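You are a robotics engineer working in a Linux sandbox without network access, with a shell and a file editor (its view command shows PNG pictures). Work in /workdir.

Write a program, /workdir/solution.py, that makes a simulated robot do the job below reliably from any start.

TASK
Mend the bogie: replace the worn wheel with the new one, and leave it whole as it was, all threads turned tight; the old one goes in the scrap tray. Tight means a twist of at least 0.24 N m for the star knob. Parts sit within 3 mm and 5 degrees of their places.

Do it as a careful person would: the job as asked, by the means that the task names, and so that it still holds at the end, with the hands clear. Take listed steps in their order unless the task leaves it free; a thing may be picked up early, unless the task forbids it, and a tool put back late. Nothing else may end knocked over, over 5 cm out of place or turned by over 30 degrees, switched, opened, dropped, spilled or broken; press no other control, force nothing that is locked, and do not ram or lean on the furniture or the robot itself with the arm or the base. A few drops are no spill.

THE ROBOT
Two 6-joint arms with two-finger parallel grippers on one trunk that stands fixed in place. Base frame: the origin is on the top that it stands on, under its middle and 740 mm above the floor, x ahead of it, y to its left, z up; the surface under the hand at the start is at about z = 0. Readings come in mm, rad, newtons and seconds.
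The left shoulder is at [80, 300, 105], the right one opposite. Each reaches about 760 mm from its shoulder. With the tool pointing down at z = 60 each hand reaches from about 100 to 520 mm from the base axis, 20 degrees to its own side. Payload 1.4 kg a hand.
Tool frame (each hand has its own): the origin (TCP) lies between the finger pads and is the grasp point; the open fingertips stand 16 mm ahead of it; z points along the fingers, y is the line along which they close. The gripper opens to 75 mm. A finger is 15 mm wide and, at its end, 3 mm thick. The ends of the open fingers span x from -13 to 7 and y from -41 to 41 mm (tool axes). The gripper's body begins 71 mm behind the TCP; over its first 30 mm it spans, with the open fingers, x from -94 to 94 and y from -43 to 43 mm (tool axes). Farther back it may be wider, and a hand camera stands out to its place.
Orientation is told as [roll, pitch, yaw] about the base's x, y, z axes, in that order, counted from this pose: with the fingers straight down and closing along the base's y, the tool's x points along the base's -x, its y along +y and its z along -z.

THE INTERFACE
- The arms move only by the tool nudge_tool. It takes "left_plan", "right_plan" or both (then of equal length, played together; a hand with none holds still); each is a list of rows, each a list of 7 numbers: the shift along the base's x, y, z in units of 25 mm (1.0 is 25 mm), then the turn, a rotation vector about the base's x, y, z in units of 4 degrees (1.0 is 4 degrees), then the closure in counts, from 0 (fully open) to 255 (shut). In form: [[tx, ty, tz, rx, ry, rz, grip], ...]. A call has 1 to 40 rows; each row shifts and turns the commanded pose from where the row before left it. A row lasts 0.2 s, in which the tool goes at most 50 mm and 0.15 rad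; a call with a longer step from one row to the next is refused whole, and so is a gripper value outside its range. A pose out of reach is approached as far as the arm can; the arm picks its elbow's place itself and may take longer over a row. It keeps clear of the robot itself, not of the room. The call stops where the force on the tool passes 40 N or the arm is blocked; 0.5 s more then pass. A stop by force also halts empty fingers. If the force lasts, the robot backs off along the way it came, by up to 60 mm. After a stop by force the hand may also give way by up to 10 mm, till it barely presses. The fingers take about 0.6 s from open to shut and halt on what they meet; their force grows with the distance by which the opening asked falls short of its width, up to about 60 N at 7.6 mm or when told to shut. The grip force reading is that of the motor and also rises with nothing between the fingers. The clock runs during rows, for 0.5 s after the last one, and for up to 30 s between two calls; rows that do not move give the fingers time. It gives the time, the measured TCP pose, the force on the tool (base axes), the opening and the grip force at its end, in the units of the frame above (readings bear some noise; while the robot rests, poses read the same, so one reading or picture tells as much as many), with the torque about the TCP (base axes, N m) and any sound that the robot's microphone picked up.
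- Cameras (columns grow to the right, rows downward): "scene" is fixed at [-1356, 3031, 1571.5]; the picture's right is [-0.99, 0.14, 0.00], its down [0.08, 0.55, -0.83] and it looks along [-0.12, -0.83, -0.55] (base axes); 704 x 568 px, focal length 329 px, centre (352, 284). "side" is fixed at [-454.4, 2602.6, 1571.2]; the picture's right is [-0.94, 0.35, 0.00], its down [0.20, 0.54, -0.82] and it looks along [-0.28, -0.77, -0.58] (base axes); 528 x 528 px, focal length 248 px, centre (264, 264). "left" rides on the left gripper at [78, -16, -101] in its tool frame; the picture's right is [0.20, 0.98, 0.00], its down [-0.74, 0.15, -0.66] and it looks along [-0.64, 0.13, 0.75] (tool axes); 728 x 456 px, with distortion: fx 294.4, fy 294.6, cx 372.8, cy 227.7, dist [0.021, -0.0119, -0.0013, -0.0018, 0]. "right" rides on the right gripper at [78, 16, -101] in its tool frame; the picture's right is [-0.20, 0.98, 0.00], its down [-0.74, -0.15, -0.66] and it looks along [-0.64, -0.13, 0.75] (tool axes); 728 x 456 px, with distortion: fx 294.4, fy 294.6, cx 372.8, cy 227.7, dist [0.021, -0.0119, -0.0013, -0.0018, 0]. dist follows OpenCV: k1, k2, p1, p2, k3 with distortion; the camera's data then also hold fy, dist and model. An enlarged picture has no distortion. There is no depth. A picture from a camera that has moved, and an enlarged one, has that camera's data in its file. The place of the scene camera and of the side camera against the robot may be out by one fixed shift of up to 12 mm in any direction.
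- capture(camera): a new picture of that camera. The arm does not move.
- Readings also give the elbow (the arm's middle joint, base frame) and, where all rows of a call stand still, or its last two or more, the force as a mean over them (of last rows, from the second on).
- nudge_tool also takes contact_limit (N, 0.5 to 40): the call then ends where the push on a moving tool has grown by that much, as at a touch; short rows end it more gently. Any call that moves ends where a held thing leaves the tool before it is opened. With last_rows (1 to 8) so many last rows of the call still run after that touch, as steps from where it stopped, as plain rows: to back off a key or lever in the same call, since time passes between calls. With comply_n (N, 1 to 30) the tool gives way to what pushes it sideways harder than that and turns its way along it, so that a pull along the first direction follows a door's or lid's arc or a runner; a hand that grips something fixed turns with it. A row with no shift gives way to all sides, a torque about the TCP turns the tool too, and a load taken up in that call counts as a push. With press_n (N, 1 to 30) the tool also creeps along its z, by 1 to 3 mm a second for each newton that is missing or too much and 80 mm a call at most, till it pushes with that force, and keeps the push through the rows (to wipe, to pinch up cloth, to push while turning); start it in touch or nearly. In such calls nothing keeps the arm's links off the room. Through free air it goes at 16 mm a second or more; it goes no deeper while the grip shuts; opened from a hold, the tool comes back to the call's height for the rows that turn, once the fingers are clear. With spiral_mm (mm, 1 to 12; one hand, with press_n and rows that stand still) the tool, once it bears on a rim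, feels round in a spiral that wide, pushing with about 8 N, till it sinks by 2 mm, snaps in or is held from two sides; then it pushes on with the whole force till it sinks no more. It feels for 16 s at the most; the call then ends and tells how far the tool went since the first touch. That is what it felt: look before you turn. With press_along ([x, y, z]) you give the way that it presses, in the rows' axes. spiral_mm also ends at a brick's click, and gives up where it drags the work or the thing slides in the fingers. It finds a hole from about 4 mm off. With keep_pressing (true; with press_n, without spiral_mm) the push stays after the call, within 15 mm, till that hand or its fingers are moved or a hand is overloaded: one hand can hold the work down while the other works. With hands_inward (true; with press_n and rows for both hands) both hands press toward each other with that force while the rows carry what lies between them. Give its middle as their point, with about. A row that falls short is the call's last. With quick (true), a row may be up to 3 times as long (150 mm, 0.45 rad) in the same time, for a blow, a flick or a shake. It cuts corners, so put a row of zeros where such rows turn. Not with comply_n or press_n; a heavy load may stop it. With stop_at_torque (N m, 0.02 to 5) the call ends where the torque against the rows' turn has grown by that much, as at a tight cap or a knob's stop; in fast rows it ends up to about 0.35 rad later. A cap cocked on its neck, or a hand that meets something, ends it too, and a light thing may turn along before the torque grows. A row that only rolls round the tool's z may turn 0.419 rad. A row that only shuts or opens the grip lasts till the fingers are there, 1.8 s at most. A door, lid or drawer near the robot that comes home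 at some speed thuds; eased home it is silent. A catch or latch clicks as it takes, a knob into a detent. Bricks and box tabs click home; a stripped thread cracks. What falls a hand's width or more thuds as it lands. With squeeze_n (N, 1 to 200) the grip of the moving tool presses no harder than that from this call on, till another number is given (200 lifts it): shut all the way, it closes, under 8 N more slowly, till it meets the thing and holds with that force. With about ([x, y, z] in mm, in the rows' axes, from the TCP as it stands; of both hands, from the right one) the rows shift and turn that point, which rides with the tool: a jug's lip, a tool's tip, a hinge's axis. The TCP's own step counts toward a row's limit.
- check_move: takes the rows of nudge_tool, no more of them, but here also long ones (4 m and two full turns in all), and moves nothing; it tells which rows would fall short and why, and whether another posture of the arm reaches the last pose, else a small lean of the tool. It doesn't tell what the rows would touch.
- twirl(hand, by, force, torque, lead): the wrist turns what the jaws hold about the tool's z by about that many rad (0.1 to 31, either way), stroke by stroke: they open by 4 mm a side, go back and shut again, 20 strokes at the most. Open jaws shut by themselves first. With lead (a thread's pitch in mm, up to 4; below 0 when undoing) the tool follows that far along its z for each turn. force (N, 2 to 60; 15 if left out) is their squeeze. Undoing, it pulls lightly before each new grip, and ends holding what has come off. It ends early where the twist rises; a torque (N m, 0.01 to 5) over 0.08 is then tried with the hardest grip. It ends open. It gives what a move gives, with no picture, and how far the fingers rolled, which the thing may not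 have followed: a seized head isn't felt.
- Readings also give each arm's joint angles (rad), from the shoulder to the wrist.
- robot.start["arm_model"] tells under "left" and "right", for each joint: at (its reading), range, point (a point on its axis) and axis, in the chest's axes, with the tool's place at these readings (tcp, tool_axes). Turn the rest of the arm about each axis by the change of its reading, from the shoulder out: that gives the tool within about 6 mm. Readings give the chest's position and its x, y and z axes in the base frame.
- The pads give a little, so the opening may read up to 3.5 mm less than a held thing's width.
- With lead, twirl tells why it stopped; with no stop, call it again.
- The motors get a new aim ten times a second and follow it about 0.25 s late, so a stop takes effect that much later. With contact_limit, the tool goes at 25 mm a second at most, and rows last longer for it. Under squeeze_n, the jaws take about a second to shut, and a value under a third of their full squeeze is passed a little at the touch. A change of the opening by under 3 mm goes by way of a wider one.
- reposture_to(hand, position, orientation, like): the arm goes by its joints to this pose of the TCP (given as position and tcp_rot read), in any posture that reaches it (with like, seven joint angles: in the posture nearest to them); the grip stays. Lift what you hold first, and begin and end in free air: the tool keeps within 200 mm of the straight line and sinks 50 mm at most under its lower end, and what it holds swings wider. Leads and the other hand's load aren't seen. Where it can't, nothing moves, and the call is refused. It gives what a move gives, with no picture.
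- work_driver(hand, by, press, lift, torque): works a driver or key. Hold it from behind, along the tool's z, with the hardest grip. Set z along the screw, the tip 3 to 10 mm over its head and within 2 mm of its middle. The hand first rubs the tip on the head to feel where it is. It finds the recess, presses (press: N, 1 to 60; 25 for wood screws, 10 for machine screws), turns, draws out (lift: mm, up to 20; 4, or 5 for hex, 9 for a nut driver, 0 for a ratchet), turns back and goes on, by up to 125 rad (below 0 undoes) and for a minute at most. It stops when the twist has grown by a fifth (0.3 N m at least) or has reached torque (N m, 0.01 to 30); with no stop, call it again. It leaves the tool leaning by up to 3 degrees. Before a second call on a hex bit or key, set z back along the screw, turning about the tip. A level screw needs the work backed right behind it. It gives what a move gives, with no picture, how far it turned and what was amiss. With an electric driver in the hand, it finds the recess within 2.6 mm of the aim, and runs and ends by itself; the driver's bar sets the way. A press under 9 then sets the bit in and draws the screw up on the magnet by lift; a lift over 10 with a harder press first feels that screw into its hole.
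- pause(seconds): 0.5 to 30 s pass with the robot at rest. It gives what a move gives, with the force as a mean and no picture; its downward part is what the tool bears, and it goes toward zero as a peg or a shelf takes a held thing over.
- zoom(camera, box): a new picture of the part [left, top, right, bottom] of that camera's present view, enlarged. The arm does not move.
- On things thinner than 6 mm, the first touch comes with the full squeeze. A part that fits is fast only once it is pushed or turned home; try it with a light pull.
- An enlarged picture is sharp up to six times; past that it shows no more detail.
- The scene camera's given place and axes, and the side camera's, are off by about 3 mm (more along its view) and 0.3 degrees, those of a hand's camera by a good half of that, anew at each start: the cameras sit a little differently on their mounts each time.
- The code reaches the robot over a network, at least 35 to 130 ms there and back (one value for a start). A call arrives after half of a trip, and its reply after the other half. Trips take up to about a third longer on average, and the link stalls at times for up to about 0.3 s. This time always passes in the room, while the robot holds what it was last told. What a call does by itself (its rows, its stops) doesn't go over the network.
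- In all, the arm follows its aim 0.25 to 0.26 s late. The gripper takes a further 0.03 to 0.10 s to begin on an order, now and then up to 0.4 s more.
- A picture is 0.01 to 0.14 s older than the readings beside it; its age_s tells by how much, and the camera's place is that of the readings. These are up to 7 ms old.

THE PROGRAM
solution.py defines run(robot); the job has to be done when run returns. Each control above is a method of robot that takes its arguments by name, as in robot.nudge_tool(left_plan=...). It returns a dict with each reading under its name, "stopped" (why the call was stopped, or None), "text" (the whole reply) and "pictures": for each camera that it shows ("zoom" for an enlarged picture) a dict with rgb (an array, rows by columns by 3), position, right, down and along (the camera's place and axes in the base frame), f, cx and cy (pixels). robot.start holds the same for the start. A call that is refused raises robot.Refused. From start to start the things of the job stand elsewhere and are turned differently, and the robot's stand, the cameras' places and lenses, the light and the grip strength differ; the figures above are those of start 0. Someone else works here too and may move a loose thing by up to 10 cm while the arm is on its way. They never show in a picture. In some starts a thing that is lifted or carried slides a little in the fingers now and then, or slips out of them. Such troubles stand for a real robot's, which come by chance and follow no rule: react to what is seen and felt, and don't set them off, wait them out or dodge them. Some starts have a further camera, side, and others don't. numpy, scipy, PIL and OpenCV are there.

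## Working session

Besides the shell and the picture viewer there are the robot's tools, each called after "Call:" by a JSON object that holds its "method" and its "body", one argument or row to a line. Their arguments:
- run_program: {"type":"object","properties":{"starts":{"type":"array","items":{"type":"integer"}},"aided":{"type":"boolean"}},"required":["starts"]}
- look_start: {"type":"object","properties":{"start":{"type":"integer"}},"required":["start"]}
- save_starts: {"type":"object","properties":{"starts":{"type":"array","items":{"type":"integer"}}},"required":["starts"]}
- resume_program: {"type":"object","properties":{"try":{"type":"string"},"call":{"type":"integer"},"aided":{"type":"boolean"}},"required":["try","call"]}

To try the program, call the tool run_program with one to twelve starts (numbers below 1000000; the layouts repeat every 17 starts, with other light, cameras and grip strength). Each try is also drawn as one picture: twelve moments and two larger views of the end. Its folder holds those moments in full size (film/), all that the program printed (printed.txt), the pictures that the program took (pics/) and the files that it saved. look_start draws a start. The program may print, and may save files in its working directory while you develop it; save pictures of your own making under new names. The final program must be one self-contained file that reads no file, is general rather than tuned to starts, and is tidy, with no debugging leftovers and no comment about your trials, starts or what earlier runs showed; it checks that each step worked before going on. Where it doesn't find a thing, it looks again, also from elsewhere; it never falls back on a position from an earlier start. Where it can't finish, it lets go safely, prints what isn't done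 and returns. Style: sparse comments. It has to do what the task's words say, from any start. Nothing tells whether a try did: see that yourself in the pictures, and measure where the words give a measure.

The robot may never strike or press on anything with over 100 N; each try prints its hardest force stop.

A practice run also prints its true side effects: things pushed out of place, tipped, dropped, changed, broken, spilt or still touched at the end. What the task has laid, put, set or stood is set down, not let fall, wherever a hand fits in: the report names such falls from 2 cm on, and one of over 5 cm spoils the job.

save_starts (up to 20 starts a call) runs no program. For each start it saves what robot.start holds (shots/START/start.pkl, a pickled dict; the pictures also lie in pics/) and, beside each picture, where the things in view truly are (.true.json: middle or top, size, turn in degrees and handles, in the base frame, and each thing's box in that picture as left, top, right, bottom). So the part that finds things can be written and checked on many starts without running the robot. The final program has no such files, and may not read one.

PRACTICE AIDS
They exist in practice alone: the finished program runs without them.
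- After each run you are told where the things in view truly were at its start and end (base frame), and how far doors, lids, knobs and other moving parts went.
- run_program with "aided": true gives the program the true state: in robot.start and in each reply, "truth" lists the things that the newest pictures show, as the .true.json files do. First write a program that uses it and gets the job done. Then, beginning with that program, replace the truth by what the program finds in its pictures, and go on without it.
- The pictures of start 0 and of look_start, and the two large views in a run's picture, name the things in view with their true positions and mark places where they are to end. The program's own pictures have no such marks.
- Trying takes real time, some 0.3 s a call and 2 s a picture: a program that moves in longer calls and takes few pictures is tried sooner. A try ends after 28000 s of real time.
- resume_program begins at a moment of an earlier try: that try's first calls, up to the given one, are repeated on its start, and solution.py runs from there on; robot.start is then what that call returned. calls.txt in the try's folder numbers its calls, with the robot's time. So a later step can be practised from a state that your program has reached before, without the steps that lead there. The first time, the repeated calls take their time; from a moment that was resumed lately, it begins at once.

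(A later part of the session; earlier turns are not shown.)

View /workdir/pics/a.png

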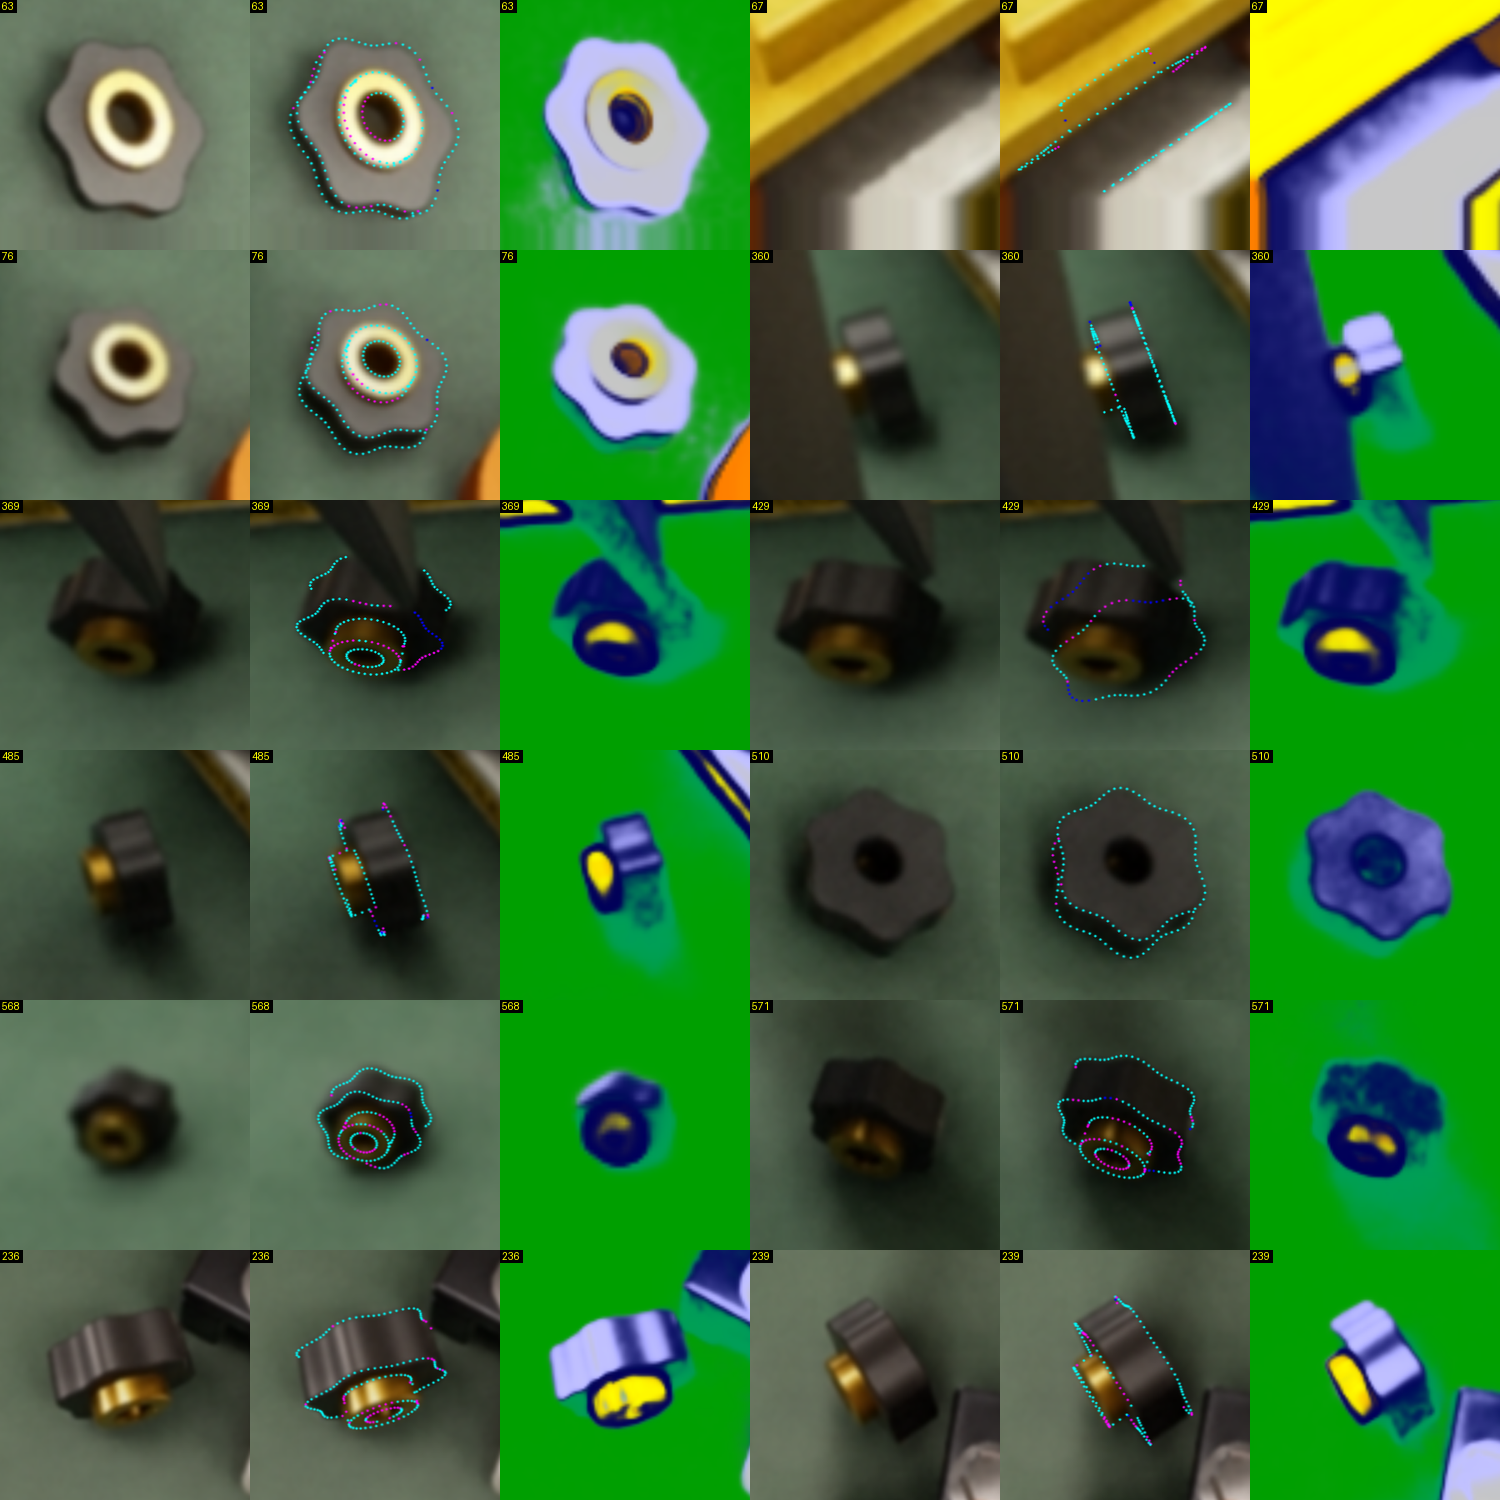

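```bash
cd /workdir && ls && wc -l src/*.py && cat dev/mk.sh
```

```text
dev
pics
runs
shots
solution.py
src
src_024
start0
   90 src/a_base.py
  247 src/b_vision.py
  193 src/c_shapes.py
  252 src/d_arm.py
  751 src/e_job.py
 1533 total
#!/bin/bash
cd /workdir; if [ -z "$1" ]; then cat src/*.py > solution.py; else cat src/*.py dev/harness.py "$@" > solution.py; fi; python3 -m py_compile solution.py && rm -rf __pycache__
```

```bash
cd /workdir && cat src/a_base.py src/b_vision.py
```

```text
"""Replace the worn wheel of the shuttle bogie."""
from functools import lru_cache
from itertools import product

import cv2
import numpy as np
from scipy.ndimage import gaussian_filter1d, maximum_filter1d
from scipy.spatial import ConvexHull
from scipy.spatial.transform import Rotation

UP = np.array([0.0, 0.0, 1.0])
FINGERS_DOWN = np.diag([-1.0, 1.0, -1.0])


class Failed(Exception):
    """A step that could not be done."""


class Lost(Failed):
    """A thing that no look has found."""


def rot(vector):
    return Rotation.from_rotvec(vector).as_matrix()


def unrot(matrix):
    return Rotation.from_matrix(matrix).as_rotvec()


def pose(position=(0, 0, 0), axes=None):
    T = np.eye(4)
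    T[:3, 3] = position
    if axes is not None:
        T[:3, :3] = axes
    return T


def flat(x, y, z=0.0, yaw=0.0):
    return pose((x, y, z), rot(UP * yaw))


def fingers_down(xy, z, yaw):
    return pose((*xy, z), rot(UP * yaw) @ FINGERS_DOWN)


def inv(T):
    return pose(-T[:3, :3].T @ T[:3, 3], T[:3, :3].T)


def apply(T, points):
    return np.asarray(points, float) @ T[:3, :3].T + T[:3, 3]


def shifted(T, shift, turn=(0, 0, 0)):
    return pose(T[:3, 3] + shift, rot(turn) @ T[:3, :3])


def raised(T, by):
    return shifted(T, UP * by)


def between(A, B):
    """The shift and turn that lead from pose A to pose B."""
    return np.r_[B[:3, 3] - A[:3, 3], unrot(B[:3, :3] @ A[:3, :3].T)]


def yaw_of(T):
    return np.arctan2(-T[0, 1], T[1, 1])


def tilt_of(T):
    return np.arccos(np.clip(T[2, 2], -1, 1))


def wrap(angle, period=2 * np.pi):
    return (angle + period / 2) % period - period / 2


def norm(v):
    return np.linalg.norm(v, axis=-1)


def unit(v):
    return v / (norm(v)[..., None] + 1e-12)


def doubt(*spreads):
    return np.diag(np.square(np.array(spreads, float)))

# ---------------------------------------------------------------- pictures

MAT, GREY, BLACK, YELLOW, ORANGE, BROWN, BRASS, RED = range(8)
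# The colours that a tone may stand for, and the mean and spread of its log(r/g), log(b/g) and log brightness,
# with the mat as the white balance. A colour's further rows are for glare, or for what it mirrors.
TONES = [([MAT], (-0.29, -0.21, -0.15), (0.06, 0.06, 0.45)),
         ([GREY, BRASS], (-0.02, -0.09, 0.35), (0.06, 0.08, 0.35)),
         ([BLACK], (-0.02, -0.10, -0.95), (0.08, 0.11, 0.42)),
         ([BLACK, BRASS], (0.12, -0.45, -0.90), (0.09, 0.20, 0.36)),
         ([BLACK, GREY], (-0.03, -0.08, -0.25), (0.06, 0.07, 0.22)),
         ([BLACK, MAT], (-0.22, -0.18, -1.35), (0.09, 0.09, 0.28)),
         ([YELLOW, BRASS], (0.20, -1.60, 0.45), (0.07, 0.32, 0.38)),
         ([YELLOW, BRASS], (0.06, -1.00, 0.60), (0.07, 0.25, 0.22)),
         ([ORANGE], (0.60, -1.42, 0.50), (0.11, 0.30, 0.40)),
         ([ORANGE, BRASS], (0.34, -1.05, 0.65), (0.07, 0.18, 0.22)),
         ([ORANGE, BRASS], (0.19, -0.66, 0.64), (0.06, 0.14, 0.20)),
         ([BROWN], (0.27, -0.44, -0.20), (0.06, 0.09, 0.40)),
         ([BROWN], (0.68, -0.24, -0.80), (0.15, 0.13, 0.33)),
         ([RED], (1.25, -0.20, 0.40), (0.33, 0.12, 0.40))]


class View:
    """A picture without distortion, with its camera's pose and each pixel's colour classes."""

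    def __init__(self, picture):
        self.f, self.centre = picture["f"], np.array([picture["cx"], picture["cy"]]) - 0.5
        axes = np.array([picture["right"], picture["down"], picture["along"]]).T
        self.camera = pose(picture["position"], Rotation.from_matrix(axes).as_matrix())
        rgb = np.ascontiguousarray(picture["rgb"], np.float32)
        if "dist" in picture:
            K = np.array([[self.f, 0, self.centre[0]], [0, self.f, self.centre[1]], [0, 0, 1]])
            lens = K.copy()
            lens[1, 1] = picture["fy"]
            maps = cv2.initUndistortRectifyMap(lens, np.array(picture["dist"], float), None, K,
                                               rgb.shape[1::-1], cv2.CV_32FC1)
            rgb = cv2.remap(rgb, *maps, cv2.INTER_LINEAR, borderMode=cv2.BORDER_REPLICATE)
        self.size, self.hand, self.anchored = np.array(rgb.shape[1::-1]), None, False
        self.rgb = cv2.GaussianBlur(rgb, (0, 0), 0.7)
        log = np.log(cv2.GaussianBlur(rgb, (0, 0), 1.0) + 10)
        tone = np.dstack([log[..., 0] - log[..., 1], log[..., 2] - log[..., 1], log.max(2)])
        green = (tone[..., 0] + tone[..., 1] < -0.25) & (tone[..., 0] < -0.06) & (tone[..., 2] > 4.2)
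        mat = np.median(tone[green], axis=0) if green.sum() > 3000 else np.float32([-0.2, -0.21, 4.8])
        tone += np.float32([-0.3, -0.22, 0]) - mat
        odds, total = np.zeros((RED + 1, *rgb.shape[:2]), np.float32), 1e-20
        for colours, mean, spread in TONES:
            off = (tone - np.float32(mean)) / np.float32(spread)
            density = (1 + np.einsum("ijk,ijk->ij", off, off) / 8) ** -5.5 / np.prod(np.float32(spread))
            odds[colours] += density
            total = total + density
        self.classes = odds / total

    def project(self, points):
        c = apply(inv(self.camera), points)
        return c[..., :2] / np.maximum(c[..., 2:], 1e-3) * self.f + self.centre

    def rays(self, pixels):
        xy = (np.asarray(pixels, float) - self.centre) / self.f
        return unit(np.concatenate([xy, np.ones_like(xy[..., :1])], -1) @ self.camera[:3, :3].T)

    def at_height(self, pixels, z):
        rays, eye = self.rays(pixels), self.camera[:3, 3]
        return eye + rays * (z - eye[2]) / np.minimum(rays[..., 2:], -1e-3)

    def shows(self, pixels, margin=0):
        return np.all((pixels >= margin) & (pixels <= self.size - 1 - margin), axis=-1)

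    def chance(self, pixels, colour):
        uv = np.clip(np.rint(pixels), 0, self.size - 1).astype(int)
        return self.classes[colour, uv[..., 1], uv[..., 0]]

    def share(self, points, colour):
        """The chance that points are in the picture and have a colour there."""
        pixels = self.project(points)
        return self.shows(pixels) * self.chance(pixels, colour)

    def sample(self, pixels):
        return cv2.remap(self.rgb, pixels.astype(np.float32), None, cv2.INTER_LINEAR,
                         borderMode=cv2.BORDER_REPLICATE)


# ---------------------------------------------------------------- shapes

class Solid:
    """A convex piece. Each row of edges is a point, its tangent and the radius of the rounding."""

    def __init__(self, colour, corners, edges=(), slack=0.3):
        self.colour, self.edges, self.slack = colour, np.vstack([np.zeros((0, 7)), *edges]), slack
        self.corners = np.array(corners, float)
        self.planes = np.unique(ConvexHull(self.corners).equations.round(4), axis=0)

    def hit(self, eye, rays, shrink=0.0):
        """How far each ray goes before it enters, and whether it does so through an end face."""
        speed = rays @ self.planes[:, :3].T + 1e-12
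        reach = -(self.planes[:, :3] @ eye + self.planes[:, 3] + shrink) / speed
        entries = np.where(speed < 0, reach, -np.inf)
        enter, leave = entries.max(1), np.where(speed > 0, reach, np.inf).min(1)
        end_face = np.abs(self.planes[entries.argmax(1), 2]) > 0.95
        return np.where((enter < leave) & (enter > 0), enter, np.inf), end_face


def line(a, b, radius=0.0, step=2.0):
    a, b = np.array(a, float), np.array(b, float)
    n = max(1, int(norm(b - a) / step))
    points = a + (np.arange(n)[:, None] + 0.5) / n * (b - a)
    return np.vstack([np.c_[points, np.tile(np.r_[unit(b - a), r], (n, 1))] for r in {radius, -radius}])


def loop(points):
    tangents = unit(np.roll(points, -1, 0) - np.roll(points, 1, 0))
    return np.c_[points, tangents, np.zeros(len(points))]


def circle(radius, z, n, x=0.0, y=0.0):
    a = np.arange(n) * 2 * np.pi / n
    return np.c_[x + radius * np.cos(a), y + radius * np.sin(a), np.full(n, float(z))]


def box(colour, xs, ys, zs, radius=0.0):
    low, high = np.array([xs, ys, zs], float).T
    picks = np.array(list(np.ndindex(2, 2, 2)), bool)
    inner = np.where(picks, high - radius, low + radius)
    edges = [line(inner[i], inner[i | bit], radius) for i in range(8) for bit in (1, 2, 4) if not i & bit]
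    return Solid(colour, np.where(picks, high, low), edges, 0.3 + 0.45 * radius)


def disc(colour, radius, z0, z1, x=0.0, y=0.0):
    n = int(16 + 2.5 * radius)
    edges = [loop(circle(radius, z1, n, x, y))]
    if abs(z1 - z0) > 0.7:
        edges += [loop(circle(radius, z0, n, x, y)), line((x, y, z0), (x, y, z1), radius, 1.5)]
    return Solid(colour, np.vstack([circle(radius, z, 24, x, y) for z in (z0, z1)]), edges)


class Body:
    """Solids that move together."""

    def __init__(self, solids, place):
        self.solids, self.pose, self.spread = solids, place, None

    @property
    def xy(self):
        return self.pose[:2, 3]

    def corners(self):
        return apply(self.pose, np.vstack([s.corners for s in self.solids]))


# ---------------------------------------------------------------- matching shapes to pictures

def cast(bodies, eye, rays, shrunk=False):
    """For each ray: distance, colour, end face or not, and index of the first body met."""
    n = len(rays)
    depth, colour, face, owner = np.full(n, np.inf), np.full(n, MAT), np.zeros(n, bool), np.full(n, -1)
    for index, body in enumerate(bodies):
        origin, local = apply(inv(body.pose), eye), rays @ body.pose[:3, :3]
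        for solid in body.solids:
            d, end_face = solid.hit(origin, local, solid.slack if shrunk else 0.0)
            near = d < depth
            depth[near], colour[near], face[near], owner[near] = d[near], solid.colour, end_face[near], index
    return depth, colour, face, owner


def outline(view, body, others):
    """The body's visible edge points, their outward normals, the colours either side, and which lie on its silhouette."""
    eye, bodies = view.camera[:3, 3], [body] + list(others)
    edges = np.vstack([s.edges for s in body.solids])
    slack = np.concatenate([np.full(len(s.edges), s.slack) for s in body.solids])
    own = np.concatenate([np.full(len(s.edges), s.colour) for s in body.solids])
    points = apply(body.pose, edges[:, :3])
    across = unit(np.cross(edges[:, 3:6] @ body.pose[:3, :3].T, points - eye))
    points = points + across * edges[:, 6:]
    keep = view.shows(view.project(points), 4)
    keep[keep] = cast(bodies, eye, unit(points[keep] - eye), True)[0] > norm(points[keep] - eye) - 0.3
    points, across, own = points[keep], across[keep], own[keep]
    step = across * (slack[keep, None] + 0.4)
    a, b = (cast(bodies, eye, unit(points + s * step - eye)) for s in (-1, 1))
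    distance = norm(points - eye)
    keep = (a[1] != b[1]) | ((a[2] != b[2]) & (edges[keep, 6] == 0) & (a[3] == b[3]))
    keep &= ((a[3] == 0) & (a[1] == own)) | ((b[3] == 0) & (b[1] == own))
    keep &= ~((a[2] | b[2]) & (a[3] == b[3]) & (np.abs(unit(points - eye) @ body.pose[:3, 2]) < 0.25))
    for side in (a, b):
        keep &= ((side[3] == 0) & (side[1] == own)) | (side[0] > distance - 3)
    flip = (a[3] != 0)[:, None]
    colours = np.where(flip, np.c_[b[1], a[1]], np.c_[a[1], b[1]])
    return points[keep], np.where(flip, -across, across)[keep], colours[keep], (a[3] != b[3])[keep]


def match(view, points, across, colours, outer, reach):
    """Seeks each edge within reach pixels along its normal: pixels found, normals and weights."""
    pixels = view.project(points)
    along = unit(view.project(points + 0.1 * np.cross(across, unit(points - view.camera[:3, 3]))) - pixels)
    normals = along[:, ::-1] * (1, -1)
    normals *= np.sign(((view.project(points + 0.1 * across) - pixels) * normals).sum(1))[:, None]
    step, side = max(0.5, reach / 20), 6
    half = int(round(reach / step))
    offsets = np.arange(-half - side, half + side + 1) * step
    track = pixels[:, None] + offsets[:, None] * normals[:, None]
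    rgb = sum(view.sample(track + s * along[:, None]) for s in (-1.5, 0, 1.5)) / 3
    before, after = view.chance(track, colours[:, :1]), view.chance(track, colours[:, 1:])
    # Where a sheen makes both sides equally bright, the change of colour alone marks the edge.
    strength = np.maximum(norm(np.gradient(rgb, axis=1)), -22 * gaussian_filter1d(before, 0.8 / step, order=1))
    strength /= min(step, 1.0)
    after[outer] = 0.6 * after[outer] + 0.4 * (1 - before[outer])
    inner = np.arange(side, side + 2 * half + 1)
    agree = (np.mean([before[:, inner - k] for k in range(2, side + 1)], 0)
             * np.mean([after[:, inner + k] for k in range(2, side + 1)], 0))
    score = np.sqrt(strength[:, inner]) * agree * np.exp(-0.5 * (offsets[inner] / reach) ** 2)
    rows = np.arange(len(points))
    best = score.argmax(1)
    weights = np.clip(agree[rows, best] * 3, 0, 1) * (agree[rows, best] > 0.08)
    weights *= (colours[:, 0] != colours[:, 1]) | (reach < 4)
    best = best + side
    best += np.array([strength[rows, best + k] for k in range(-2, 3)]).argmax(0) - 2
    left, mid, right = (strength[rows, best + k] for k in (-1, 0, 1))
    fine = np.clip(0.5 * (right - left) / np.maximum(2 * mid - left - right, 1e-3), -1, 1)
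    weights *= np.clip((mid - 3) / 10, 0, 1)
    return pixels + (offsets[best] + fine * step)[:, None] * normals, normals, weights


def track(view, body, others, spread, reaches=(16, 8, 4, 2.5)):
    """Moves the body onto its edges in the picture and gives the share of its silhouette that fits.

    spread is the covariance of its pose along and about its own axes, in mm and rad."""
    prior, share, body.spread = body.pose, 0.0, spread
    stiffness = np.linalg.inv(spread)
    for reach in reaches:
        points, across, colours, outer = outline(view, body, others)
        if len(points) < 12:
            return 0.0
        found, normals, weights = match(view, points, across, colours, outer, reach)
        local = apply(inv(body.pose), points)
        for scale in np.geomspace(reach, max(0.5, reach / 6), 6):
            pixels = view.project(apply(body.pose, local))
            miss = ((found - pixels) * normals).sum(1)
            slope = np.array([((view.project(apply(body.pose, local + 0.01 * e)) - pixels) * normals).sum(1)
                              for e in np.eye(3)]).T / 0.01
            J = np.c_[slope, np.cross(local, slope)]
            w = weights / (1 + (miss / scale) ** 2) ** 2 / (1 + 1.5 * scale) ** 2
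            off = between(np.eye(4), inv(prior) @ body.pose)
            body.spread = np.linalg.inv(J.T @ (J * w[:, None]) + stiffness)
            move = body.spread @ (J.T @ (w * miss) - stiffness @ off)
            body.pose = body.pose @ pose(move[:3], rot(move[3:]))
        share = np.sum(outer & (np.abs(miss) < max(1.2, reach / 3)) & (weights > 0.1)) / max(outer.sum(), 1)
        body.debug = (local, found, normals, weights, miss)
    return share
```

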